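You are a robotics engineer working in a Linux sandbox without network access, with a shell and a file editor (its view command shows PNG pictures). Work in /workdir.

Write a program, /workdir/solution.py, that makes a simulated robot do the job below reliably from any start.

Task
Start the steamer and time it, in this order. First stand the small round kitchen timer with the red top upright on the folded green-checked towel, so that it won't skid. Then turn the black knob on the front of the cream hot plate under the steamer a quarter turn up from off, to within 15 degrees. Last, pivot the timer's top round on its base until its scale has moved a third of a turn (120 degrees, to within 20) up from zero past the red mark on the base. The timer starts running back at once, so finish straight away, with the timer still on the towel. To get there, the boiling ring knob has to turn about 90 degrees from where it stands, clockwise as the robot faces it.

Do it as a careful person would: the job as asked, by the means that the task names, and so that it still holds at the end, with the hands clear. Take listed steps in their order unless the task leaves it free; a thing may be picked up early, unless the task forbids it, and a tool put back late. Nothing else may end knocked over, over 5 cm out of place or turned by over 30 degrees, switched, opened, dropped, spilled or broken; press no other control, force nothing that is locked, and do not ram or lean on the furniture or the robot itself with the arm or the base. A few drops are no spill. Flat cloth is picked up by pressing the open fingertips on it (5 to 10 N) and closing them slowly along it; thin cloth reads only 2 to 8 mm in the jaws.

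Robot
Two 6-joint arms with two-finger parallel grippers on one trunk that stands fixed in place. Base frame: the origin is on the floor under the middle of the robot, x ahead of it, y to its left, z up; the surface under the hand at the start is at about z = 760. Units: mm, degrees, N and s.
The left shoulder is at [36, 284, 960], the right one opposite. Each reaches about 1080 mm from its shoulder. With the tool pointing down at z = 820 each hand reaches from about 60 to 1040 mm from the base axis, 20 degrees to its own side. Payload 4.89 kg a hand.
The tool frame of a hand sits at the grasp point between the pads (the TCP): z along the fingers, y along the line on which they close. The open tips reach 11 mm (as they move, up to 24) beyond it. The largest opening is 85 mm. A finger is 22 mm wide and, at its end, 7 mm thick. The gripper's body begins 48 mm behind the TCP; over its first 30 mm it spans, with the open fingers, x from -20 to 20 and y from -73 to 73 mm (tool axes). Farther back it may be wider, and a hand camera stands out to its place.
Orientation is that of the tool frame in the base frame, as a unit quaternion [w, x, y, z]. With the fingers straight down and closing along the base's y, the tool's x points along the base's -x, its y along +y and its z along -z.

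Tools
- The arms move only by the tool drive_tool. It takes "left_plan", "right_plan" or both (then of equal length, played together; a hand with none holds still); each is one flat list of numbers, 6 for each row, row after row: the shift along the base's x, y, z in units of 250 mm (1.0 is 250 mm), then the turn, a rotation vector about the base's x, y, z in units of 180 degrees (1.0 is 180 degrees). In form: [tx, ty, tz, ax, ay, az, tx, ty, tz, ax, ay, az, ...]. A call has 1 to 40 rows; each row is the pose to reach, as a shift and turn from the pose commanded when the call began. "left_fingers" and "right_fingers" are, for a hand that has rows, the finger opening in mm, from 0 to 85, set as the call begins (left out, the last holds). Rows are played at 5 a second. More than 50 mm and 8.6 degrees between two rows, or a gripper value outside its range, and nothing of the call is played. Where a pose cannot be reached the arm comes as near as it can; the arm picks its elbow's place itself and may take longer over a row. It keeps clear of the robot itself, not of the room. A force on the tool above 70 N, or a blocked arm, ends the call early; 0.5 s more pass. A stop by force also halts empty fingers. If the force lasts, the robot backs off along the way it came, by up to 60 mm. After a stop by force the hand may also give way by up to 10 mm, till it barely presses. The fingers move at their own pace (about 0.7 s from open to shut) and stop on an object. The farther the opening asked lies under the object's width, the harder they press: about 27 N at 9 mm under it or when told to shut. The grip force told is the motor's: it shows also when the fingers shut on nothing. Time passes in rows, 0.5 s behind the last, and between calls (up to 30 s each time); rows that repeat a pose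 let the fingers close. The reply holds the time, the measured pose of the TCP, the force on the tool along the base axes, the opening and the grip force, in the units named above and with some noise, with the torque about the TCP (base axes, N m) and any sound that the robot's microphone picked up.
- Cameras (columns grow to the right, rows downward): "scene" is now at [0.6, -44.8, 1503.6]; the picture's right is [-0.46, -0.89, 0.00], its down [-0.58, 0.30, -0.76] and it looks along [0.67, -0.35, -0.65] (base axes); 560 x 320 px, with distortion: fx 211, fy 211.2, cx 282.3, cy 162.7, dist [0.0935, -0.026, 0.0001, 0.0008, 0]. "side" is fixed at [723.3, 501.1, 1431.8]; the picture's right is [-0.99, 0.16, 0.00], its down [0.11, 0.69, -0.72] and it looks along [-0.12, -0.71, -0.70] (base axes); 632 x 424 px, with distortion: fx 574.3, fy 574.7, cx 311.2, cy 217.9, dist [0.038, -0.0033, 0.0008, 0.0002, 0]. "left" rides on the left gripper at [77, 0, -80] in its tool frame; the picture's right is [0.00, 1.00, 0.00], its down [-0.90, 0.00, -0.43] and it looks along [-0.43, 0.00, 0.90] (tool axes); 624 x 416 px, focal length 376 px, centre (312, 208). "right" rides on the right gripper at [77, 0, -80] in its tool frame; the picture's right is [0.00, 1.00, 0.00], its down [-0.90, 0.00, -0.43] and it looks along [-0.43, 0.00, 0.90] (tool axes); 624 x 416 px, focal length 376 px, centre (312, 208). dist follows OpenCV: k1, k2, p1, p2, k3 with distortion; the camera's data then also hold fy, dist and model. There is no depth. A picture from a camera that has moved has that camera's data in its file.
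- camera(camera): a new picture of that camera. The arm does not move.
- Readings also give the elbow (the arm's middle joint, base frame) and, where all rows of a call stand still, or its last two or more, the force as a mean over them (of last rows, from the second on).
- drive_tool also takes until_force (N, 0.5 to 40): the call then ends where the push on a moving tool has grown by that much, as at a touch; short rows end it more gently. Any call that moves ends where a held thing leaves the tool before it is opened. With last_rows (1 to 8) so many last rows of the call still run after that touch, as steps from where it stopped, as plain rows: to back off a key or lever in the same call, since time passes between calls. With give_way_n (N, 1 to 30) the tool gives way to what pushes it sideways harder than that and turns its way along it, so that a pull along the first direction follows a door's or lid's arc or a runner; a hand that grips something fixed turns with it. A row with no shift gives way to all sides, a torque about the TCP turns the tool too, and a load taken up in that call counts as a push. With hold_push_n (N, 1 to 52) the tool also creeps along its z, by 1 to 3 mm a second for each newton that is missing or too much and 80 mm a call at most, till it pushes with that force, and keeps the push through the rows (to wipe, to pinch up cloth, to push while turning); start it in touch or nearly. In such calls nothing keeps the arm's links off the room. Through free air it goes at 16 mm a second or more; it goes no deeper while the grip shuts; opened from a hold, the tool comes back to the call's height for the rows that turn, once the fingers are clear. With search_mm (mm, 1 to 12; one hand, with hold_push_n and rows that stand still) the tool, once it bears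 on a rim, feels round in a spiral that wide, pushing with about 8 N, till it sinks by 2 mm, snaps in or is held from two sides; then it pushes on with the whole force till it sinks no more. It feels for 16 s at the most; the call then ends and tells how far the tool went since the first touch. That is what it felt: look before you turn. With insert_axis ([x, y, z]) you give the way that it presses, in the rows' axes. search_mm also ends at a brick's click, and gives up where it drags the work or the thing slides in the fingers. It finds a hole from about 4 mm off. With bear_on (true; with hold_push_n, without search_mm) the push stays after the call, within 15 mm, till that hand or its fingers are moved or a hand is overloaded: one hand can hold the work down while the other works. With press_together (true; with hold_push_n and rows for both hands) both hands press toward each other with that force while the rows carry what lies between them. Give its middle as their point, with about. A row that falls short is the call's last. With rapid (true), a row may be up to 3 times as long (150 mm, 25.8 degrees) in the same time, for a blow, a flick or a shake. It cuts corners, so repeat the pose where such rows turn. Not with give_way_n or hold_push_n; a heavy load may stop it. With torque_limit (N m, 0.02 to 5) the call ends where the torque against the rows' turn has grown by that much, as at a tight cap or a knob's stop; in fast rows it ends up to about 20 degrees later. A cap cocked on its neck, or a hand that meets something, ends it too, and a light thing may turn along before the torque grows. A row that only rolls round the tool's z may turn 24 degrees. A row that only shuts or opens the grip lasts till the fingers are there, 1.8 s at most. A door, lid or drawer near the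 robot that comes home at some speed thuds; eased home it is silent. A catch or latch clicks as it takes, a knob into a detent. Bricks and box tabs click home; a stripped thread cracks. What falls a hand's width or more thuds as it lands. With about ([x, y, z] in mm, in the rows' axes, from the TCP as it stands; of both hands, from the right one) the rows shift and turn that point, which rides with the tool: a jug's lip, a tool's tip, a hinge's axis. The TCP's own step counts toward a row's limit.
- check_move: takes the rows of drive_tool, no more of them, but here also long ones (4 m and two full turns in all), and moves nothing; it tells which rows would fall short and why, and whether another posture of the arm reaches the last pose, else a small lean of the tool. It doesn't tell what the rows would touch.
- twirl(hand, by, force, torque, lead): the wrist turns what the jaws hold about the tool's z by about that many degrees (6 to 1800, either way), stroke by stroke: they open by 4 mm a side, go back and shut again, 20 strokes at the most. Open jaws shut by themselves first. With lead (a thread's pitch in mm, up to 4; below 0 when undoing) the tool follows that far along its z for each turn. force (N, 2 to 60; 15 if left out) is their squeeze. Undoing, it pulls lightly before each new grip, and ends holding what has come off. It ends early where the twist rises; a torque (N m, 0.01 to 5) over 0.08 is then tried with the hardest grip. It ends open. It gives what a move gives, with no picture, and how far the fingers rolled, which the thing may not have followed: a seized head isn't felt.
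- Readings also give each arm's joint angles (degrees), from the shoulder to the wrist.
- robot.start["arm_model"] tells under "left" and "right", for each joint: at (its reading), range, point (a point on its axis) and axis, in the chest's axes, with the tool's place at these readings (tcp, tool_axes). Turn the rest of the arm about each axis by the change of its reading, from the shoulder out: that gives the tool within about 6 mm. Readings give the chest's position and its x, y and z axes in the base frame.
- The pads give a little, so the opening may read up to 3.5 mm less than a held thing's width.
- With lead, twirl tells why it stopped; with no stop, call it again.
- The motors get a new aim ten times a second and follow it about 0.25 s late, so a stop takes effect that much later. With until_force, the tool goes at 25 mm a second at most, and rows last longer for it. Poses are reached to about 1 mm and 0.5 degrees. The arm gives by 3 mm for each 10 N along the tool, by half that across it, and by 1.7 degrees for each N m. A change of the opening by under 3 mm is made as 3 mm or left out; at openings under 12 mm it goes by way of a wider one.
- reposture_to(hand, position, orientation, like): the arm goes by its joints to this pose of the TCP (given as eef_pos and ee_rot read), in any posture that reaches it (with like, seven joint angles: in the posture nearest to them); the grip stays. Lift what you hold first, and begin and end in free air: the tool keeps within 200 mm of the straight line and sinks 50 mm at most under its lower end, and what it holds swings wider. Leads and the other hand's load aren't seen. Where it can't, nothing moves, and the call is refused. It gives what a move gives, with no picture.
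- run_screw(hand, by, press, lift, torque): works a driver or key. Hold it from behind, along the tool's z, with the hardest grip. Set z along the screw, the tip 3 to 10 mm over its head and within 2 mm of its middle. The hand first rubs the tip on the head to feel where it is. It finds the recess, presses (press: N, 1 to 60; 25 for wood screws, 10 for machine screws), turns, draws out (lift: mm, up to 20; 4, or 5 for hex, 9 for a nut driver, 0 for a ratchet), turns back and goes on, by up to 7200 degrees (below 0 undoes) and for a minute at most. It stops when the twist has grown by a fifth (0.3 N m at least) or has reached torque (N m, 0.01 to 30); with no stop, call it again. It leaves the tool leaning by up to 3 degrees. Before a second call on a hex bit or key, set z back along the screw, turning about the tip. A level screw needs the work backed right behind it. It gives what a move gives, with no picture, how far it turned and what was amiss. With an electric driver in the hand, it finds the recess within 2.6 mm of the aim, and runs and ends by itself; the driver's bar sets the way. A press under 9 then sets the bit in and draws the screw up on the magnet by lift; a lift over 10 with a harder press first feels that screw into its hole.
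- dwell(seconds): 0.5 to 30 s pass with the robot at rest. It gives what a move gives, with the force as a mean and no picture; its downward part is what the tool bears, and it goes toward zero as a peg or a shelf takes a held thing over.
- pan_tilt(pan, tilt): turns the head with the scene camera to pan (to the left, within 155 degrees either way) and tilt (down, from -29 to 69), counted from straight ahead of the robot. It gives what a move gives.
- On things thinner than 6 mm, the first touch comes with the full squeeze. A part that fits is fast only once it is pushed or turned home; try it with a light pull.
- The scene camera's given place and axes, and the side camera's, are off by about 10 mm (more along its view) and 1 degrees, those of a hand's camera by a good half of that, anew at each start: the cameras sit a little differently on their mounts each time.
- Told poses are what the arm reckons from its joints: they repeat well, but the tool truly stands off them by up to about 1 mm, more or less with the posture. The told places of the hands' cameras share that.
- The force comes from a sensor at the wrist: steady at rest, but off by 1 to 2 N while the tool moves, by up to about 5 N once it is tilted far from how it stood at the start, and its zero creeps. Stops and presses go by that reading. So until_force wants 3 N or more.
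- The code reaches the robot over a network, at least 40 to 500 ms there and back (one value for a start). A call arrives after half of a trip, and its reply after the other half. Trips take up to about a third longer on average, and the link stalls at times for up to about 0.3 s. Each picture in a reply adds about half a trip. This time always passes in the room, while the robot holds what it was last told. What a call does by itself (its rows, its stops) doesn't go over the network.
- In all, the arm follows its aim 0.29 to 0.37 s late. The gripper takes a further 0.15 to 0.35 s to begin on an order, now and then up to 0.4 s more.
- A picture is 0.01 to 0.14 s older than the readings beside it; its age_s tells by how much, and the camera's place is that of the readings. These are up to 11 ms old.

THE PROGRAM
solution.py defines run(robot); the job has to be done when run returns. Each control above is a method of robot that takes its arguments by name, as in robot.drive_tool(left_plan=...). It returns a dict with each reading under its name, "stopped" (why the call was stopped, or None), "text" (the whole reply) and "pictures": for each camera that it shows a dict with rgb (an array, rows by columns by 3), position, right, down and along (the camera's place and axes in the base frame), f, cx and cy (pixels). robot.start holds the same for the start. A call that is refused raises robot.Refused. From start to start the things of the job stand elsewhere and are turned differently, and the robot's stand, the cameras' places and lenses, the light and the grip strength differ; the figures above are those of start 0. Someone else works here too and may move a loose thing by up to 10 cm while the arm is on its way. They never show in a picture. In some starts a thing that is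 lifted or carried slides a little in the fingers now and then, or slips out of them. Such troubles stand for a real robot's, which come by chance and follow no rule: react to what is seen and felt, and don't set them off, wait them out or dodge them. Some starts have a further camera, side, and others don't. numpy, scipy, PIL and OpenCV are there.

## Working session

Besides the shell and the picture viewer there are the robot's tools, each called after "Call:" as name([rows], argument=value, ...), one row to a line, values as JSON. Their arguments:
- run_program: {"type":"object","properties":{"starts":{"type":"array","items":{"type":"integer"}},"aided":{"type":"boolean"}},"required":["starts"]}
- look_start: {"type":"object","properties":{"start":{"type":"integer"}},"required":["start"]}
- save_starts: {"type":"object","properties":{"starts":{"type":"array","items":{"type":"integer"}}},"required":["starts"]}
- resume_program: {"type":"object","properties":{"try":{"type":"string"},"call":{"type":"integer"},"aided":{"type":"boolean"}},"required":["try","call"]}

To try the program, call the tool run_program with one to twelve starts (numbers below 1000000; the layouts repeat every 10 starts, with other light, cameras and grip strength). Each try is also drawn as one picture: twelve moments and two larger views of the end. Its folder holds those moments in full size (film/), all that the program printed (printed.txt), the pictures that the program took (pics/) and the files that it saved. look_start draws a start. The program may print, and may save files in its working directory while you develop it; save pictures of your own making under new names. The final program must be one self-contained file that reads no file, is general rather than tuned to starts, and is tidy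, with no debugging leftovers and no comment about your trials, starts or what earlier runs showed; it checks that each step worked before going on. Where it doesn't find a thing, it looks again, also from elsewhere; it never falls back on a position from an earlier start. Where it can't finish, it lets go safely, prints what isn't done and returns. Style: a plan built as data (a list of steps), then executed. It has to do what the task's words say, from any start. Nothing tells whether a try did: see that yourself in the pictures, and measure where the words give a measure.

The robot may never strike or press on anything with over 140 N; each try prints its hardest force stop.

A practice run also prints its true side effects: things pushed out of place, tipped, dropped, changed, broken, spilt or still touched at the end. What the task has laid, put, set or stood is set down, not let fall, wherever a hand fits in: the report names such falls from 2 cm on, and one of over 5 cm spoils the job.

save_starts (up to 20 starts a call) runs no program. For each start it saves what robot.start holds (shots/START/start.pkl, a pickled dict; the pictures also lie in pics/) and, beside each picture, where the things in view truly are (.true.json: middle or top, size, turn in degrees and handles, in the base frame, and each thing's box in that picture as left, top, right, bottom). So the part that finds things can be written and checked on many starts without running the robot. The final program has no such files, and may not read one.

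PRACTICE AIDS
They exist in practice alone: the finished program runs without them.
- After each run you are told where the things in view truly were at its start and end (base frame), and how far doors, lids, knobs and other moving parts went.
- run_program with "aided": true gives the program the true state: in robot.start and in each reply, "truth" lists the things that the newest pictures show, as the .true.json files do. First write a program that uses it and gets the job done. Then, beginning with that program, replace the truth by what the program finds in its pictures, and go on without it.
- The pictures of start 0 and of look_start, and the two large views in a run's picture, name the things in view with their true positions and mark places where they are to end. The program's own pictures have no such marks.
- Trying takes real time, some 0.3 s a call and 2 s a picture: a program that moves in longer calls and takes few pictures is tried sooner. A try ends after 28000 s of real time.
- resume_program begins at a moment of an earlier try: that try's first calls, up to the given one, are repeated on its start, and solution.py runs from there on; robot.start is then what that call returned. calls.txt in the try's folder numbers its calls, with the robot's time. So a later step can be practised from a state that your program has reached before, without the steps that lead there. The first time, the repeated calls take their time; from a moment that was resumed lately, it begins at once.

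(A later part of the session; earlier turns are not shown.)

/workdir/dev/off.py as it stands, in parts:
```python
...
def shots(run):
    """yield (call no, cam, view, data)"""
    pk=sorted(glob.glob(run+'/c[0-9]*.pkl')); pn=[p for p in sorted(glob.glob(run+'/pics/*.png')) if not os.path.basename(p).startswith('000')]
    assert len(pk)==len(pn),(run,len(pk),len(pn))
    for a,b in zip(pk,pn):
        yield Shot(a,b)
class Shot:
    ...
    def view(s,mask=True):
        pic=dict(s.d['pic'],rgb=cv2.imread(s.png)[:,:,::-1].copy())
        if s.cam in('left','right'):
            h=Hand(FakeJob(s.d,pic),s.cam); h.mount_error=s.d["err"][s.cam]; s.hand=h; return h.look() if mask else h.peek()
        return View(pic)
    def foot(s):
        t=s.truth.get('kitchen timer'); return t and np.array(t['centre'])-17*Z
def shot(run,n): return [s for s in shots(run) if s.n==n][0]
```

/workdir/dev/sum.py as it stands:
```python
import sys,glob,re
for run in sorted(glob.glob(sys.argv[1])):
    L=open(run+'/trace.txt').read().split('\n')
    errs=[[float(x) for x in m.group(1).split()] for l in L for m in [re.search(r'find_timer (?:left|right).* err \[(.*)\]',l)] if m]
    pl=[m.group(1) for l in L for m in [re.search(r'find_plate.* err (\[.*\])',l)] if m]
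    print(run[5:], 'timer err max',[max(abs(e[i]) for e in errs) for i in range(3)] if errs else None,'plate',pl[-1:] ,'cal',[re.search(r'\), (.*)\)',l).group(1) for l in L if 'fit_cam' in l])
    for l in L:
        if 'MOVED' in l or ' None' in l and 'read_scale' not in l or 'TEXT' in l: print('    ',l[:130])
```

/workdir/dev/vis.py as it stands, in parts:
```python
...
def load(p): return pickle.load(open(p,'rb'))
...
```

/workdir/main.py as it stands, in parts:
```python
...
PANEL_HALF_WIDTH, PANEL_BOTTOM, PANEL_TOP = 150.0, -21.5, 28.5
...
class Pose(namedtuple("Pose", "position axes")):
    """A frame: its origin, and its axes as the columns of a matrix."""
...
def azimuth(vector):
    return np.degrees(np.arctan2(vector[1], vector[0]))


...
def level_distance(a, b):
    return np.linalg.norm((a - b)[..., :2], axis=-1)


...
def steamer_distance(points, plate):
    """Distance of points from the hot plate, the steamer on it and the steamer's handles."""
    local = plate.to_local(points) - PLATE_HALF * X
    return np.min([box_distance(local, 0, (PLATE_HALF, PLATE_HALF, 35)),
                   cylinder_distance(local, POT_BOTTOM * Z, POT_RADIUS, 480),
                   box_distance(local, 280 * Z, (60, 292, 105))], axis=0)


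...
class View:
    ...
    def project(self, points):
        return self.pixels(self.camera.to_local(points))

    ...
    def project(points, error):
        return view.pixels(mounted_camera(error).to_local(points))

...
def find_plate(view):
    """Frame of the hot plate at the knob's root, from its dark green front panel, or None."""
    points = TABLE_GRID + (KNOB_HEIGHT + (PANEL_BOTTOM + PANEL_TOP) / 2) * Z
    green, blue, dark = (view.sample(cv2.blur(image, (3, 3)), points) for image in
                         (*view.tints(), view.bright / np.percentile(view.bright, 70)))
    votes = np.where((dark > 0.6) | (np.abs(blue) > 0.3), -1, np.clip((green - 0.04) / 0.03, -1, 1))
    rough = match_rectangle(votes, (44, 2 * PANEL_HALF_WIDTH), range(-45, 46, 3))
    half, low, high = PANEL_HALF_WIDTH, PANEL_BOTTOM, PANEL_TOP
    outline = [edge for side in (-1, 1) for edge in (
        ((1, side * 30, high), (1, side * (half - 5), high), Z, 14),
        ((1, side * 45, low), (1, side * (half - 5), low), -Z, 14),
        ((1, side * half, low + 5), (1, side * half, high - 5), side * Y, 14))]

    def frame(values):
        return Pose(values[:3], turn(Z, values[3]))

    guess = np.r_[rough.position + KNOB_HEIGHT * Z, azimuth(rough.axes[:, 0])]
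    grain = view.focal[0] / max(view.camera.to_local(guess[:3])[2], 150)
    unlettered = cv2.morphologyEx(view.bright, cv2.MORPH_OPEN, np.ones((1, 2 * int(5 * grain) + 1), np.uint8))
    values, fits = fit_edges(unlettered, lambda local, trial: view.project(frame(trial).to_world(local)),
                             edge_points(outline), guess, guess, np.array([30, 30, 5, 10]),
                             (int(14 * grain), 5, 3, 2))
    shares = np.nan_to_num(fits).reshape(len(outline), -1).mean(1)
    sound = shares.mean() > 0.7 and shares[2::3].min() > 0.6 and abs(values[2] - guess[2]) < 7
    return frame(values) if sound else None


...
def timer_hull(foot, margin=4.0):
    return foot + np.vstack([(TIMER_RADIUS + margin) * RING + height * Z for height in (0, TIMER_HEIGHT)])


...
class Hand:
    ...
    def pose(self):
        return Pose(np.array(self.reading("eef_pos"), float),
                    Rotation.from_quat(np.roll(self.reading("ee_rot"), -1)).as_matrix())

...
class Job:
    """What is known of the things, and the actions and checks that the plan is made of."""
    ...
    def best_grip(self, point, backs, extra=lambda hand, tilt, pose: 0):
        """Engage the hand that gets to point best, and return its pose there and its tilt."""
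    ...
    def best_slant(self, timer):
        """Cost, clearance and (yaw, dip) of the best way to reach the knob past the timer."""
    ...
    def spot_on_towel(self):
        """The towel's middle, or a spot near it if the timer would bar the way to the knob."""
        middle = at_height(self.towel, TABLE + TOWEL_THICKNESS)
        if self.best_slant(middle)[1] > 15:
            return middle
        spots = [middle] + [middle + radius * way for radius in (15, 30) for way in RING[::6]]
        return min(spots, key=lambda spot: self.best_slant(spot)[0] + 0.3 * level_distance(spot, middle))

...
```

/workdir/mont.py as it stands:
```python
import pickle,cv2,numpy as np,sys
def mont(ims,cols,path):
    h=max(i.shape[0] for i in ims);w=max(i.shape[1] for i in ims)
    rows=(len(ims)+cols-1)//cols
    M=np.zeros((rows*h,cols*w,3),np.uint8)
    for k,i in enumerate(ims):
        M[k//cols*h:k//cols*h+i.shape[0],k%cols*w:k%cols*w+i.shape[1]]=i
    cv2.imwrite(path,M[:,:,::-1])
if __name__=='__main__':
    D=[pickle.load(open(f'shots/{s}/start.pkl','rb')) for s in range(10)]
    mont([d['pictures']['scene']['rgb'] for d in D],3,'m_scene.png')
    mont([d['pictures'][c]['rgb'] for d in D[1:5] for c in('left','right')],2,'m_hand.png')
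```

Call:
run_program(starts=[114,116,118,110,120,121,122,123,124,125,126,127], aided=true)

```text
start 114: the program ran to its end; ended at 140 s after 83 calls; force stops 0; side effects: none; picture: runs/013_start114/film.png
truly, at the start (base frame, mm): kitchen timer middle [614.0, 247.0, 777.0], turned -103.0 degrees; folded tea towel middle [598.0, -47.0, 768.0], turned -1.0 degrees; boiling ring knob middle [920.0, -160.0, 805.0], turned to 0.0 degrees (shut 0.0, open 165.0); dial middle [614.0, 247.0, 808.0], turned to 0.0 degrees (shut 0.0, open 355.0); cheese bowl middle [835.0, 348.0, 794.0], turned -50.0 degrees; teaspoon middle [835.0, 215.0, 767.0], turned 7.0 degrees; fully topped muffin tin middle [1002.0, 448.0, 776.0], turned 127.0 degrees; part-topped muffin tin middle [890.0, 598.0, 776.0], turned 127.0 degrees
truly, at the end (base frame, mm): kitchen timer middle [602.0, -48.0, 794.0], turned -131.0 degrees; folded tea towel middle [598.0, -47.0, 768.0], turned -1.0 degrees; boiling ring knob middle [920.0, -160.0, 805.0], turned to 89.2 degrees (shut 0.0, open 165.0); dial middle [602.0, -48.0, 824.0], turned to 121.6 degrees (shut 0.0, open 355.0); dish cloth middle [844.0, -429.0, 774.0], its own corners [[758.0, -463.0, 761.0], [858.0, -326.0, 762.0], [944.0, -396.0, 761.0], [769.0, -528.0, 762.0]], 33% lying open; teaspoon middle [835.0, 215.0, 767.0], turned 7.0 degrees
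truly, parts that move: boiling ring knob turns from 0 (shut) to 165 (open) degrees: 0 at the start, 0 to 89.2 on the way, 89.2 at the end; dial turns from 0 (shut) to 355 (open) degrees: 0 at the start, 0 to 125.2 on the way, 121.6 at the end
The timer stands on the towel and runs, and the hot plate is on.

start 116: the program ran to its end; ended at 170 s after 93 calls; force stops 0; side effects: none; picture: runs/013_start116/film.png
truly, at the start (base frame, mm): kitchen timer middle [701.0, 159.0, 777.0], turned 45.0 degrees; folded tea towel middle [651.0, -56.0, 768.0], turned 13.0 degrees; boiling ring knob middle [970.0, -160.0, 805.0], turned to 0.0 degrees (shut 0.0, open 165.0); dial middle [701.0, 159.0, 808.0], turned to 0.0 degrees (shut 0.0, open 355.0); cheese bowl middle [885.0, 348.0, 794.0], turned -50.0 degrees; teaspoon middle [885.0, 215.0, 767.0], turned 7.0 degrees; dish cloth middle [894.0, -430.0, 774.0], its own corners [[808.0, -464.0, 761.0], [908.0, -326.0, 762.0], [994.0, -397.0, 761.0], [818.0, -528.0, 762.0]], 33% lying open
truly, at the end (base frame, mm): kitchen timer middle [652.0, -56.0, 794.0], turned 33.0 degrees; folded tea towel middle [651.0, -56.0, 768.0], turned 13.0 degrees; boiling ring knob middle [970.0, -160.0, 805.0], turned to 89.7 degrees (shut 0.0, open 165.0); dial middle [652.0, -56.0, 824.0], turned to 117.8 degrees (shut 0.0, open 355.0); dish cloth middle [894.0, -430.0, 774.0], its own corners [[808.0, -464.0, 761.0], [908.0, -326.0, 762.0], [994.0, -397.0, 761.0], [818.0, -528.0, 762.0]], 33% lying open; teaspoon middle [885.0, 215.0, 767.0], turned 7.0 degrees
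truly, parts that move: boiling ring knob turns from 0 (shut) to 165 (open) degrees: 0 at the start, 0 to 89.7 on the way, 89.7 at the end; dial turns from 0 (shut) to 355 (open) degrees: 0 at the start, 0 to 126.5 on the way, 117.8 at the end
The timer stands on the towel and runs, and the hot plate is on.

start 118: the program ran to its end; ended at 157 s after 85 calls; force stops 0; side effects: none; picture: runs/013_start118/film.png
truly, at the start (base frame, mm): kitchen timer middle [817.0, -65.0, 777.0], turned -68.0 degrees; folded tea towel middle [645.0, -126.0, 768.0], turned 120.0 degrees; boiling ring knob middle [920.0, -160.0, 805.0], turned to 0.0 degrees (shut 0.0, open 165.0); dial middle [817.0, -65.0, 808.0], turned to 0.0 degrees (shut 0.0, open 355.0); dish cloth middle [844.0, -429.0, 774.0], its own corners [[758.0, -463.0, 761.0], [858.0, -326.0, 762.0], [944.0, -396.0, 761.0], [769.0, -528.0, 762.0]], 33% lying open; teaspoon middle [835.0, 215.0, 767.0], turned 7.0 degrees; cheese bowl middle [835.0, 348.0, 794.0], turned -50.0 degrees
truly, at the end (base frame, mm): kitchen timer middle [644.0, -126.0, 794.0], turned -77.0 degrees; folded tea towel middle [645.0, -126.0, 768.0], turned 120.0 degrees; boiling ring knob middle [920.0, -160.0, 805.0], turned to 89.9 degrees (shut 0.0, open 165.0); dial middle [644.0, -126.0, 824.0], turned to 123.2 degrees (shut 0.0, open 355.0); dish cloth middle [844.0, -429.0, 774.0], its own corners [[758.0, -463.0, 761.0], [858.0, -326.0, 762.0], [944.0, -396.0, 761.0], [769.0, -528.0, 762.0]], 33% lying open; teaspoon middle [835.0, 215.0, 767.0], turned 7.0 degrees
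truly, parts that move: boiling ring knob turns from 0 (shut) to 165 (open) degrees: 0 at the start, 0 to 89.9 on the way, 89.9 at the end; dial turns from 0 (shut) to 355 (open) degrees: 0 at the start, 0 to 126.7 on the way, 123.2 at the end
The timer stands on the towel and runs, and the hot plate is on.

start 110: the program ran to its end; ended at 205 s after 128 calls; force stops 0; side effects: none; picture: runs/013_start110/film.png
truly, at the start (base frame, mm): kitchen timer middle [665.0, 81.0, 777.0], turned 26.0 degrees; folded tea towel middle [607.0, -107.0, 768.0], turned -96.0 degrees; boiling ring knob middle [870.0, -160.0, 805.0], turned to 0.0 degrees (shut 0.0, open 165.0); dial middle [665.0, 81.0, 808.0], turned to 0.0 degrees (shut 0.0, open 355.0); cheese bowl middle [785.0, 348.0, 794.0], turned -50.0 degrees; teaspoon middle [785.0, 215.0, 767.0], turned 7.0 degrees; dish cloth middle [794.0, -429.0, 774.0], its own corners [[708.0, -463.0, 761.0], [808.0, -326.0, 762.0], [894.0, -396.0, 761.0], [719.0, -528.0, 762.0]], 33% lying open; fully topped muffin tin middle [952.0, 448.0, 776.0], turned 127.0 degrees; part-topped muffin tin middle [840.0, 598.0, 776.0], turned 127.0 degrees
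truly, at the end (base frame, mm): kitchen timer middle [607.0, -111.0, 794.0], turned 8.0 degrees; folded tea towel middle [607.0, -107.0, 768.0], turned -96.0 degrees; boiling ring knob middle [870.0, -160.0, 805.0], turned to 90.0 degrees (shut 0.0, open 165.0); dial middle [607.0, -111.0, 824.0], turned to 125.5 degrees (shut 0.0, open 355.0); dish cloth middle [794.0, -429.0, 774.0], its own corners [[708.0, -463.0, 761.0], [808.0, -326.0, 762.0], [894.0, -396.0, 761.0], [719.0, -528.0, 762.0]], 33% lying open; teaspoon middle [785.0, 215.0, 767.0], turned 7.0 degrees
truly, parts that move: boiling ring knob turns from 0 (shut) to 165 (open) degrees: 0 at the start, 0 to 90.2 on the way, 90 at the end; dial turns from 0 (shut) to 355 (open) degrees: 0 at the start, 0 to 128.4 on the way, 125.5 at the end
Trying to stand the timer upright on the towel: the timer slipped in the fingers.
Trying to stand the timer upright on the towel: the timer slipped in the fingers.
The timer stands on the towel and runs, and the hot plate is on.

start 120: the program ran to its end; ended at 172 s after 89 calls; force stops 0; side effects: none; picture: runs/013_start120/film.png
truly, at the start (base frame, mm): kitchen timer middle [665.0, 81.0, 777.0], turned 26.0 degrees; folded tea towel middle [607.0, -107.0, 768.0], turned -96.0 degrees; boiling ring knob middle [870.0, -160.0, 805.0], turned to 0.0 degrees (shut 0.0, open 165.0); dial middle [665.0, 81.0, 808.0], turned to 0.0 degrees (shut 0.0, open 355.0); dish cloth middle [794.0, -429.0, 774.0], its own corners [[708.0, -464.0, 761.0], [808.0, -326.0, 762.0], [894.0, -397.0, 761.0], [718.0, -528.0, 762.0]], 33% lying open; teaspoon middle [785.0, 215.0, 767.0], turned 7.0 degrees; cheese bowl middle [785.0, 348.0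, 794.0], turned -50.0 degrees
truly, at the end (base frame, mm): kitchen timer middle [607.0, -109.0, 794.0], turned 10.0 degrees; folded tea towel middle [607.0, -107.0, 768.0], turned -96.0 degrees; boiling ring knob middle [870.0, -160.0, 805.0], turned to 90.1 degrees (shut 0.0, open 165.0); dial middle [607.0, -109.0, 824.0], turned to 117.8 degrees (shut 0.0, open 355.0); dish cloth middle [794.0, -429.0, 774.0], its own corners [[708.0, -464.0, 761.0], [808.0, -326.0, 762.0], [894.0, -397.0, 761.0], [718.0, -528.0, 762.0]], 33% lying open; teaspoon middle [785.0, 215.0, 767.0], turned 7.0 degrees
truly, parts that move: boiling ring knob turns from 0 (shut) to 165 (open) degrees: 0 at the start, 0 to 90.1 on the way, 90.1 at the end; dial turns from 0 (shut) to 355 (open) degrees: 0 at the start, 0 to 126.8 on the way, 117.8 at the end
The timer stands on the towel and runs, and the hot plate is on.

start 121: the program ran to its end; ended at 135 s after 89 calls; force stops 0; side effects: none; picture: runs/013_start121/film.png
truly, at the start (base frame, mm): kitchen timer middle [793.0, 84.0, 777.0], turned 118.0 degrees; folded tea towel middle [619.0, -186.0, 768.0], turned -156.0 degrees; boiling ring knob middle [920.0, -160.0, 805.0], turned to 0.0 degrees (shut 0.0, open 165.0); dial middle [793.0, 84.0, 808.0], turned to 0.0 degrees (shut 0.0, open 355.0); cheese bowl middle [835.0, 348.0, 794.0], turned -50.0 degrees; teaspoon middle [835.0, 215.0, 767.0], turned 7.0 degrees; dish cloth middle [844.0, -429.0, 774.0], its own corners [[758.0, -464.0, 761.0], [858.0, -326.0, 762.0], [944.0, -397.0, 761.0], [768.0, -528.0, 762.0]], 33% lying open
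truly, at the end (base frame, mm): kitchen timer middle [619.0, -185.0, 794.0], turned 95.0 degrees; folded tea towel middle [619.0, -186.0, 768.0], turned -156.0 degrees; boiling ring knob middle [920.0, -160.0, 805.0], turned to 90.5 degrees (shut 0.0, open 165.0); dial middle [619.0, -185.0, 824.0], turned to 123.9 degrees (shut 0.0, open 355.0); dish cloth middle [844.0, -429.0, 774.0], its own corners [[758.0, -464.0, 761.0], [858.0, -326.0, 762.0], [944.0, -397.0, 761.0], [768.0, -528.0, 762.0]], 33% lying open
truly, parts that move: boiling ring knob turns from 0 (shut) to 165 (open) degrees: 0 at the start, 0 to 90.5 on the way, 90.5 at the end; dial turns from 0 (shut) to 355 (open) degrees: 0 at the start, 0 to 126.6 on the way, 123.9 at the end
The timer stands on the towel and runs, and the hot plate is on.

start 122: the program ran to its end; ended at 135 s after 81 calls; force stops 0; side effects: none; picture: runs/013_start122/film.png
truly, at the start (base frame, mm): kitchen timer middle [606.0, 111.0, 777.0], turned -83.0 degrees; folded tea towel middle [563.0, -151.0, 768.0], turned 124.0 degrees; boiling ring knob middle [870.0, -160.0, 805.0], turned to 0.0 degrees (shut 0.0, open 165.0); dial middle [606.0, 111.0, 808.0], turned to 0.0 degrees (shut 0.0, open 355.0); teaspoon middle [785.0, 215.0, 767.0], turned 7.0 degrees; cheese bowl middle [785.0, 348.0, 794.0], turned -50.0 degrees; dish cloth middle [794.0, -429.0, 774.0], its own corners [[708.0, -464.0, 761.0], [808.0, -326.0, 762.0], [894.0, -397.0, 761.0], [718.0, -528.0, 762.0]], 33% lying open
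truly, at the end (base frame, mm): kitchen timer middle [562.0, -153.0, 794.0], turned -106.0 degrees; folded tea towel middle [563.0, -151.0, 768.0], turned 124.0 degrees; boiling ring knob middle [870.0, -160.0, 805.0], turned to 89.9 degrees (shut 0.0, open 165.0); dial middle [562.0, -153.0, 824.0], turned to 122.4 degrees (shut 0.0, open 355.0); dish cloth middle [794.0, -429.0, 774.0], its own corners [[708.0, -464.0, 761.0], [808.0, -326.0, 762.0], [894.0, -397.0, 761.0], [718.0, -528.0, 762.0]], 33% lying open
truly, parts that move: boiling ring knob turns from 0 (shut) to 165 (open) degrees: 0 at the start, 0 to 89.9 on the way, 89.9 at the end; dial turns from 0 (shut) to 355 (open) degrees: 0 at the start, 0 to 125.5 on the way, 122.4 at the end
The timer stands on the towel and runs, and the hot plate is on.

start 123: the program ran to its end; ended at 120 s after 77 calls; force stops 0; side effects: none; picture: runs/013_start123/film.png
truly, at the start (base frame, mm): kitchen timer middle [709.0, 191.0, 777.0], turned -81.0 degrees; folded tea towel middle [617.0, 33.0, 768.0], turned 121.0 degrees; boiling ring knob middle [920.0, -160.0, 805.0], turned to 0.0 degrees (shut 0.0, open 165.0); dial middle [709.0, 191.0, 808.0], turned to 0.0 degrees (shut 0.0, open 355.0); dish cloth middle [844.0, -429.0, 774.0], its own corners [[758.0, -464.0, 761.0], [858.0, -326.0, 762.0], [944.0, -397.0, 761.0], [768.0, -528.0, 762.0]], 33% lying open; cheese bowl middle [835.0, 348.0, 794.0], turned -50.0 degrees; teaspoon middle [835.0, 215.0, 767.0], turned 7.0 degrees
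truly, at the end (base frame, mm): kitchen timer middle [619.0, 35.0, 794.0], turned -87.0 degrees; folded tea towel middle [617.0, 33.0, 768.0], turned 121.0 degrees; boiling ring knob middle [920.0, -160.0, 805.0], turned to 90.2 degrees (shut 0.0, open 165.0); dial middle [619.0, 35.0, 824.0], turned to 122.7 degrees (shut 0.0, open 355.0); teaspoon middle [835.0, 215.0, 767.0], turned 7.0 degrees; dish cloth middle [844.0, -429.0, 774.0], its own corners [[758.0, -464.0, 761.0], [858.0, -326.0, 762.0], [944.0, -397.0, 761.0], [768.0, -528.0, 762.0]], 33% lying open; cheese bowl middle [835.0, 348.0, 794.0], turned -50.0 degrees
truly, parts that move: boiling ring knob turns from 0 (shut) to 165 (open) degrees: 0 at the start, 0 to 90.2 on the way, 90.2 at the end; dial turns from 0 (shut) to 355 (open) degrees: 0 at the start, 0 to 125.5 on the way, 122.7 at the end
The timer stands on the towel and runs, and the hot plate is on.

start 124: the program ran to its end; ended at 123 s after 83 calls; force stops 0; side effects: none; picture: runs/013_start124/film.png
truly, at the start (base frame, mm): kitchen timer middle [614.0, 247.0, 777.0], turned -103.0 degrees; folded tea towel middle [598.0, -47.0, 768.0], turned -1.0 degrees; boiling ring knob middle [920.0, -160.0, 805.0], turned to 0.0 degrees (shut 0.0, open 165.0); dial middle [614.0, 247.0, 808.0], turned to 0.0 degrees (shut 0.0, open 355.0); cheese bowl middle [835.0, 348.0, 794.0], turned -50.0 degrees; teaspoon middle [835.0, 215.0, 767.0], turned 7.0 degrees; dish cloth middle [844.0, -429.0, 774.0], its own corners [[758.0, -464.0, 761.0], [858.0, -326.0, 762.0], [944.0, -397.0, 761.0], [768.0, -528.0, 762.0]], 33% lying open
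truly, at the end (base frame, mm): kitchen timer middle [601.0, -44.0, 794.0], turned -129.0 degrees; folded tea towel middle [598.0, -47.0, 768.0], turned -1.0 degrees; boiling ring knob middle [920.0, -160.0, 805.0], turned to 89.9 degrees (shut 0.0, open 165.0); dial middle [601.0, -44.0, 824.0], turned to 123.5 degrees (shut 0.0, open 355.0); dish cloth middle [844.0, -429.0, 774.0], its own corners [[758.0, -464.0, 761.0], [858.0, -326.0, 762.0], [944.0, -397.0, 761.0], [768.0, -528.0, 762.0]], 33% lying open; teaspoon middle [835.0, 215.0, 767.0], turned 7.0 degrees
truly, parts that move: boiling ring knob turns from 0 (shut) to 165 (open) degrees: 0 at the start, 0 to 89.9 on the way, 89.9 at the end; dial turns from 0 (shut) to 355 (open) degrees: 0 at the start, 0 to 126.5 on the way, 123.5 at the end
The timer stands on the towel and runs, and the hot plate is on.

start 125: the program ran to its end; ended at 131 s after 89 calls; force stops 0; side effects: none; picture: runs/013_start125/film.png
truly, at the start (base frame, mm): kitchen timer middle [979.0, 148.0, 777.0], turned 180.0 degrees; folded tea towel middle [668.0, 60.0, 768.0], turned 69.0 degrees; boiling ring knob middle [970.0, -160.0, 805.0], turned to 0.0 degrees (shut 0.0, open 165.0); dial middle [979.0, 148.0, 808.0], turned to 0.0 degrees (shut 0.0, open 355.0); cheese bowl middle [885.0, 348.0, 794.0], turned -50.0 degrees; teaspoon middle [885.0, 215.0, 767.0], turned 7.0 degrees
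truly, at the end (base frame, mm): kitchen timer middle [673.0, 60.0, 794.0], turned 169.0 degrees; folded tea towel middle [669.0, 60.0, 768.0], turned 69.0 degrees; boiling ring knob middle [970.0, -160.0, 805.0], turned to 89.8 degrees (shut 0.0, open 165.0); dial middle [673.0, 60.0, 824.0], turned to 123.6 degrees (shut 0.0, open 355.0); teaspoon middle [885.0, 215.0, 767.0], turned 7.0 degrees; cheese bowl middle [885.0, 348.0, 794.0], turned -50.0 degrees; dish cloth middle [894.0, -430.0, 774.0], its own corners [[808.0, -464.0, 761.0], [908.0, -326.0, 762.0], [994.0, -397.0, 761.0], [818.0, -528.0, 762.0]], 33% lying open
truly, parts that move: boiling ring knob turns from 0 (shut) to 165 (open) degrees: 0 at the start, 0 to 89.8 on the way, 89.8 at the end; dial turns from 0 (shut) to 355 (open) degrees: 0 at the start, 0 to 126.4 on the way, 123.6 at the end
The timer stands on the towel and runs, and the hot plate is on.

start 126: the program ran to its end; ended at 144 s after 95 calls; force stops 0; side effects: none; picture: runs/013_start126/film.png
truly, at the start (base frame, mm): kitchen timer middle [701.0, 159.0, 777.0], turned 45.0 degrees; folded tea towel middle [651.0, -56.0, 768.0], turned 13.0 degrees; boiling ring knob middle [970.0, -160.0, 805.0], turned to 0.0 degrees (shut 0.0, open 165.0); dial middle [701.0, 159.0, 808.0], turned to 0.0 degrees (shut 0.0, open 355.0); cheese bowl middle [885.0, 348.0, 794.0], turned -50.0 degrees; teaspoon middle [885.0, 215.0, 767.0], turned 7.0 degrees
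truly, at the end (base frame, mm): kitchen timer middle [652.0, -57.0, 794.0], turned 25.0 degrees; folded tea towel middle [651.0, -56.0, 768.0], turned 13.0 degrees; boiling ring knob middle [970.0, -160.0, 805.0], turned to 90.2 degrees (shut 0.0, open 165.0); dial middle [652.0, -57.0, 824.0], turned to 117.6 degrees (shut 0.0, open 355.0); dish cloth middle [894.0, -430.0, 774.0], its own corners [[808.0, -464.0, 761.0], [908.0, -326.0, 762.0], [994.0, -397.0, 761.0], [818.0, -528.0, 762.0]], 33% lying open; teaspoon middle [885.0, 215.0, 767.0], turned 7.0 degrees
truly, parts that move: boiling ring knob turns from 0 (shut) to 165 (open) degrees: 0 at the start, 0 to 90.2 on the way, 90.2 at the end; dial turns from 0 (shut) to 355 (open) degrees: 0 at the start, 0 to 124.7 on the way, 117.6 at the end
The timer stands on the towel and runs, and the hot plate is on.

start 127: the program ran to its end; ended at 154 s after 87 calls; force stops 0; side effects: none; picture: runs/013_start127/film.png
truly, at the start (base frame, mm): kitchen timer middle [799.0, 120.0, 777.0], turned 68.0 degrees; folded tea towel middle [676.0, -74.0, 768.0], turned 54.0 degrees; boiling ring knob middle [870.0, -160.0, 805.0], turned to 0.0 degrees (shut 0.0, open 165.0); dial middle [799.0, 120.0, 808.0], turned to 0.0 degrees (shut 0.0, open 355.0); dish cloth middle [794.0, -429.0, 774.0], its own corners [[708.0, -464.0, 761.0], [808.0, -326.0, 762.0], [894.0, -397.0, 761.0], [718.0, -528.0, 762.0]], 33% lying open; cheese bowl middle [785.0, 348.0, 794.0], turned -50.0 degrees; teaspoon middle [785.0, 215.0, 767.0], turned 7.0 degrees; lower steamer tray middle [1060.0, -160.0, 1090.0], turned -90.0 degrees
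truly, at the end (base frame, mm): kitchen timer middle [676.0, -73.0, 794.0], turned 37.0 degrees; folded tea towel middle [676.0, -74.0, 768.0], turned 54.0 degrees; boiling ring knob middle [870.0, -160.0, 805.0], turned to 90.3 degrees (shut 0.0, open 165.0); dial middle [676.0, -73.0, 824.0], turned to 122.1 degrees (shut 0.0, open 355.0); dish cloth middle [794.0, -429.0, 774.0], its own corners [[708.0, -464.0, 761.0], [808.0, -326.0, 762.0], [894.0, -397.0, 761.0], [718.0, -528.0, 762.0]], 33% lying open; teaspoon middle [785.0, 215.0, 767.0], turned 7.0 degrees; steamer pot middle [1060.0, -160.0, 961.0], turned -90.0 degrees; lower steamer tray middle [1060.0, -160.0, 1090.0], turned -90.0 degrees; boiling ring middle [1060.0, -160.0, 809.0], turned -90.0 degrees
truly, parts that move: boiling ring knob turns from 0 (shut) to 165 (open) degrees: 0 at the start, 0 to 90.3 on the way, 90.3 at the end; dial turns from 0 (shut) to 355 (open) degrees: 0 at the start, 0 to 125.3 on the way, 122.1 at the end
The timer stands on the towel and runs, and the hot plate is on.
```

```bash
cd /workdir && python3 dev/sum.py 'runs/013_*'
```

```text
013_start110 timer err max [2.1, 1.9, 2.2] plate ['[-0.1  0.8  0.2]'] cal ['0.93, 70', '1.0, 72']
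     [26 47s] find_timer left None tilt 0
     [45 75s] find_timer left None tilt 0
013_start114 timer err max [1.8, 1.1, 2.2] plate ['[0.2 0.1 0.2]'] cal ['1.0, 70', '1.0, 64']
013_start116 timer err max [1.9, 1.4, 2.3] plate ['[3.5 1.2 1.6]'] cal ['1.0, 58', '0.97, 72']
     [50 86s] find_plate right None
     [52 88s] find_plate right None
013_start118 timer err max [2.6, 1.2, 1.4] plate ['[0.4 0.3 0.2]'] cal ['1.0, 72', '0.99, 72']
013_start120 timer err max [1.7, 1.7, 2.4] plate ['[-0.1  0.4  0.5]'] cal ['1.0, 72', '1.0, 72']
013_start121 timer err max [2.1, 1.5, 2.8] plate ['[-1.  -0.9 -0.3]'] cal ['1.0, 72', '1.0, 62']
013_start122 timer err max [1.5, 1.6, 2.3] plate ['[ 1.2 -0.8  0.3]'] cal ['1.0, 72', '1.0, 72']
013_start123 timer err max [2.3, 1.6, 2.7] plate ['[ 0.1 -0.2  0.3]'] cal ['1.0, 72', '0.99, 67']
013_start124 timer err max [1.3, 1.9, 2.0] plate ['[ 2.2 -0.4  1.1]'] cal ['1.0, 72', '1.0, 72']
013_start125 timer err max [2.3, 1.6, 3.0] plate ['[ 0.8 -1.4  0.4]'] cal ['1.0, 71', '0.92, 72']
013_start126 timer err max [2.7, 2.2, 2.1] plate ['[0.9 0.  0.2]'] cal ['1.0, 72', '1.0, 71']
013_start127 timer err max [3.3, 1.5, 2.8] plate ['[ 0.4 -0.3 -0.5]'] cal ['0.99, 72', '1.0, 72']
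```

```bash
cd /workdir && cat > t.py <<'EOF'
from dev.off import *
from mont import mont
ims=[]
fe=M.fit_edges
def g(*a):
    r=fe(*a); print('  guess',a[3],'fit',r[0],np.nan_to_num(r[1]).reshape(6,-1).mean(1)); return r
M.fit_edges=g
for run,n in (('runs/013_start116',50),('runs/013_start116',52)):
    s=shot(run,n); v=s.view(); im=np.clip(v.rgb*1.1,0,255).astype(np.uint8).copy()
    piv=np.array(s.truth['boiling ring knob']['pivot'])
    c=[(1,y,z) for y in(-150,150) for z in(PANEL_BOTTOM,PANEL_TOP)]+[(-24,0,0),(0,0,0)]
    for p in v.project(piv+c): cv2.circle(im,(int(p[0]),int(p[1])),2,(0,255,255),-1)
    r=find_plate(v); ims.append(im)
for run,n in (('runs/013_start110',26),('runs/013_start110',45)):
    s=shot(run,n); v=s.view(); ims.append(np.clip(v.rgb*1.1,0,255).astype(np.uint8)); print(s.foot(),s.hand.pose.position,s.state['left_width'])
mont(ims,2,'m.png')
EOF
python3 t.py
```

```text
  guess [ 990. -164.  805.    0.] fit [ 981.  -159.   806.3   -0. ] [1. 0. 1. 1. 0. 1.]
  guess [ 990. -164.  805.    0.] fit [ 981.7 -158.9  806.7    0.1] [0.9 0.  1.  1.  0.1 1. ]
[665.  81. 760.] [663.8  81.9 834.1] 55.9
[646.  18. 760.] [645.5  19.2 832.6] 57.4
```

View /workdir/m.png

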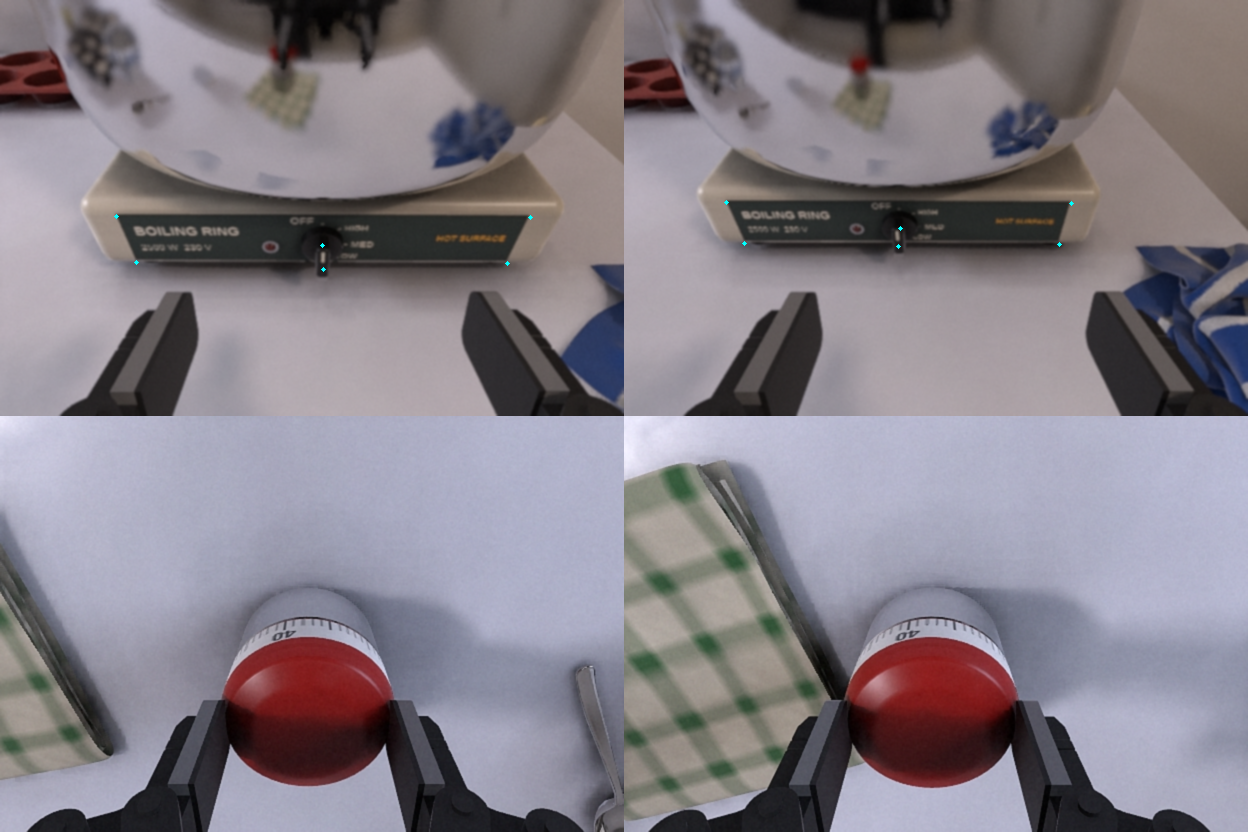

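```bash
cd /workdir && cp main.py dev/main_a.py && python3 - <<'EOF'
s=open('main.py').read()
a=s[s.index("    half, low, high = PANEL_HALF_WIDTH"):s.index("    def frame(values):")]
b='''    half, low, high = PANEL_HALF_WIDTH, PANEL_BOTTOM, PANEL_TOP
    outline = [edge for side in (-1, 1) for edge in (
        ((1, side * 30, high), (1, side * (half - 5), high), Z, 16),
        ((1, side * half, low + 5), (1, side * half, high - 5), side * Y, 16))]

'''
s=s.replace(a,b)
s=s.replace("sound = shares.mean() > 0.7 and shares[2::3].min() > 0.6 and abs","sound = shares.min() > 0.6 and abs")
open('main.py','w').write(s)
EOF
cat > t.py <<'EOF'
from dev.off import *
import dev.main_a as A
from multiprocessing import Pool
def f(run):
    ns=[int(m.group(1)) for m in re.finditer(r'\[(\d+) \d+s\] find_plate',open(run+'/trace.txt').read())]
    out=[]
    for s in shots(run):
        if s.n in ns:
            v=s.view(); piv=np.array(s.truth['boiling ring knob']['pivot'])
            out.append([s.n>20]+[x for r in (A.find_plate(v),find_plate(v)) for x in (np.r_[r.position-piv,azimuth(r.axes[:,0])] if r else [np.nan]*4)])
    return out
R=np.array(sum(Pool(2).map(f,sorted(glob.glob('runs/01[123]_*'))),[]),float)
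np.set_printoptions(precision=2)
for k in (0,1):
    r=R[R[:,0]==k][:,1:]; print(len(r),'none',np.isnan(r).sum(0)[[0,4]],'\n mean',np.nanmean(r,0),'\n std',np.nanstd(r,0),'\n max',np.nanmax(abs(r),0))
EOF
python3 t.py
```

```text
29 none [0 0] 
 mean [ 1.42  0.54  0.28  0.04  1.05  0.53  0.04 -0.02] 
 std [1.94 1.16 1.29 0.17 1.85 1.17 1.24 0.18] 
 max [5.18 4.67 3.11 0.38 4.35 4.65 3.2  0.38]
31 none [3 0] 
 mean [ 0.31  0.1   0.16 -0.03  0.34  0.16 -0.02 -0.03] 
 std [1.09 0.93 0.61 0.16 1.1  0.95 0.58 0.17] 
 max [3.54 2.86 1.58 0.39 3.16 2.99 1.54 0.42]
```

```bash
cd /workdir && cat > t.py <<'EOF'
from dev.off import *
class R: start=pickle.load(open('shots/0/start.pkl','rb'))
job=Job(R); job.engage=lambda *a,**k:None
for px in (879,979):
    job.plate=Pose(np.array([px,-160,805.]),np.eye(3))
    print('knob room; rows dx, cols dy -120..120')
    for dx in (-120,-150,-180,-210,-240,-280,-330):
        row=[]
        for dy in range(-120,121,40):
            job.towel=np.array([px+dx,-160+dy,760.]); sp=job.spot_on_towel(); c,room,sl=job.best_slant(sp); row.append(f'{room:3.0f}{"*" if level_distance(sp,job.towel)>1 else " "}{sl[0]:3d},{sl[1]}')
        print(dx,' '.join(row))
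    print('grip tilt; rows x, cols y -500..500')
    for x in range(1080,440,-60):
        row=[]
        for y in range(-500,501,50):
            p=np.array([x,y,760.])
            if steamer_distance(timer_hull(p,0),job.plate).min()<=0: row.append(' ###'); continue
            job.worker=job.left
            try: pose,t=job.best_grip(p+38*Z,(0,90,200)); row.append(f' {job.worker.name[0]}{t:2d}')
            except Trouble: row.append('  --')
        print(f'{x:4d}',''.join(row))
EOF
time python3 t.py
```

```text
knob room; rows dx, cols dy -120..120
-120  11*-10,18   7*-20,18  -1*-20,26 -20   0,26   8* 20,18   7  10,18  11   0,18
-150  11*-10,18   0 -10,26  -1 -20,26  -6*-20,26   7* 20,18  11  10,18  11   0,18
-180  11 -10,18   3   0,26   6*-10,22   4*-20,18   5  20,18  11  10,18  11   0,18
-210  11 -10,18   8   0,22   7 -10,22   4 -20,18   8  20,18  11  10,18  11   0,18
-240  11   0,18  11   0,18  11 -10,18   8 -20,18   8  10,18  11   0,18  11   0,18
-280  11   0,18  11   0,18  11 -10,18  10 -10,18  11  10,18  11   0,18  11   0,18
-330  11   0,18  11   0,18  11   0,18  11   0,18  11   0,18  11   0,18  11   0,18
grip tilt; rows x, cols y -500..500
1080  r45 r45  -- ### ### ### ### ### ### ### ### ###  --  -- l45 l45 l45 l45 l30 l30 l45
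1020  r30 r30 r45 ### ### ### ### ### ### ### ### ### l45 l30 l30 l30 l15 l15 l15 l15 l15
 960  r15 r30 r30 ### ### ### ### ### ### ### ### ### l30 l15 l15 l15 l15 l15 l15 l15 l15
 900  r 0 r 0 r30 ### ### ### ### ### ### ### ### ### l15 l15 l15 l 0 l 0 l 0 l 0 l 0 l 0
 840  r 0 r 0 r 0 r30 r30 l45 l45 l45 l45 l45 l30 l15 l 0 l 0 l 0 l 0 l 0 l 0 l 0 l 0 l 0
 780  r 0 r 0 r 0 r 0 l30 l30 l30 l30 l30 l15 l 0 l 0 l 0 l 0 l 0 l 0 l 0 l 0 l 0 l 0 l 0
 720  r 0 r 0 r 0 l30 l30 l15 l15 l15 l 0 l 0 l 0 l 0 l 0 l 0 l 0 l 0 l 0 l 0 l 0 l 0 l 0
 660  r 0 r 0 l30 l30 l15 l15 l 0 l 0 l 0 l 0 l 0 l 0 l 0 l 0 l 0 l 0 l 0 l 0 l 0 l 0 l 0
 600  r 0 r 0 l30 l15 l15 l 0 l 0 l 0 l 0 l 0 l 0 l 0 l 0 l 0 l 0 l 0 l 0 l 0 l 0 l 0 l 0
 540  r 0 l30 l15 l15 l15 l 0 l 0 l 0 l 0 l 0 l 0 l 0 l 0 l 0 l 0 l 0 l 0 l 0 l 0 l 0 l 0
 480  l30 l15 l15 l15 l 0 l 0 l 0 l 0 l 0 l 0 l 0 l 0 l 0 l 0 l 0 l 0 l 0 l 0 l 0 l 0 l 0
knob room; rows dx, cols dy -120..120
-120  11*-10,18   7*-20,18  -1*-20,26 -20   0,26   8* 20,18   7  10,18  11   0,18
-150  11*-10,18   0 -10,26  -1 -20,26  -6*-20,26   7* 20,18  11  10,18  11   0,18
-180  11 -10,18   3   0,26   6*-10,22   4*-20,18   5  20,18  11  10,18  11   0,18
-210  11 -10,18   8   0,22   7 -10,22   4 -20,18   8  20,18  11  10,18  11   0,18
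-240  11   0,18  11   0,18  11 -10,18   8 -20,18   8  10,18  11   0,18  11   0,18
-280  11   0,18  11   0,18  11 -10,18  10 -10,18  11  10,18  11   0,18  11   0,18
-330  11   0,18  11   0,18  11   0,18  11   0,18  11   0,18  11   0,18  11   0,18
grip tilt; rows x, cols y -500..500
1080  r45 r30 r45 ### ### ### ### ### ### ### ### ###  --  -- l45 l45 l45 l45 l30 l30 l45
1020  r15 r15 r30 ### ### ### ### ### ### ### ### ### l30 l30 l30 l30 l15 l15 l15 l15 l15
 960  r15 r15 r15 ### ### ### ### ### ### ### ### l30 l15 l15 l15 l15 l15 l15 l15 l15 l15
 900  r 0 r 0 r 0 r 0 r15 r30 l45 l30 l30 l30 l15 l15 l15 l15 l15 l 0 l 0 l 0 l 0 l 0 l 0
 840  r 0 r 0 r 0 r 0 r 0 r 0 l30 l15 l15 l15 l15 l 0 l 0 l 0 l 0 l 0 l 0 l 0 l 0 l 0 l 0
 780  r 0 r 0 r 0 r 0 l30 l30 l15 l15 l15 l 0 l 0 l 0 l 0 l 0 l 0 l 0 l 0 l 0 l 0 l 0 l 0
 720  r 0 r 0 r 0 l30 l30 l15 l15 l15 l 0 l 0 l 0 l 0 l 0 l 0 l 0 l 0 l 0 l 0 l 0 l 0 l 0
 660  r 0 r 0 l30 l30 l15 l15 l 0 l 0 l 0 l 0 l 0 l 0 l 0 l 0 l 0 l 0 l 0 l 0 l 0 l 0 l 0
 600  r 0 r 0 l30 l15 l15 l 0 l 0 l 0 l 0 l 0 l 0 l 0 l 0 l 0 l 0 l 0 l 0 l 0 l 0 l 0 l 0
 540  r 0 l30 l15 l15 l15 l 0 l 0 l 0 l 0 l 0 l 0 l 0 l 0 l 0 l 0 l 0 l 0 l 0 l 0 l 0 l 0
 480  l30 l15 l15 l15 l 0 l 0 l 0 l 0 l 0 l 0 l 0 l 0 l 0 l 0 l 0 l 0 l 0 l 0 l 0 l 0 l 0
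real	1m15.350s
user	1m15.340s
sys	0m0.079s
```

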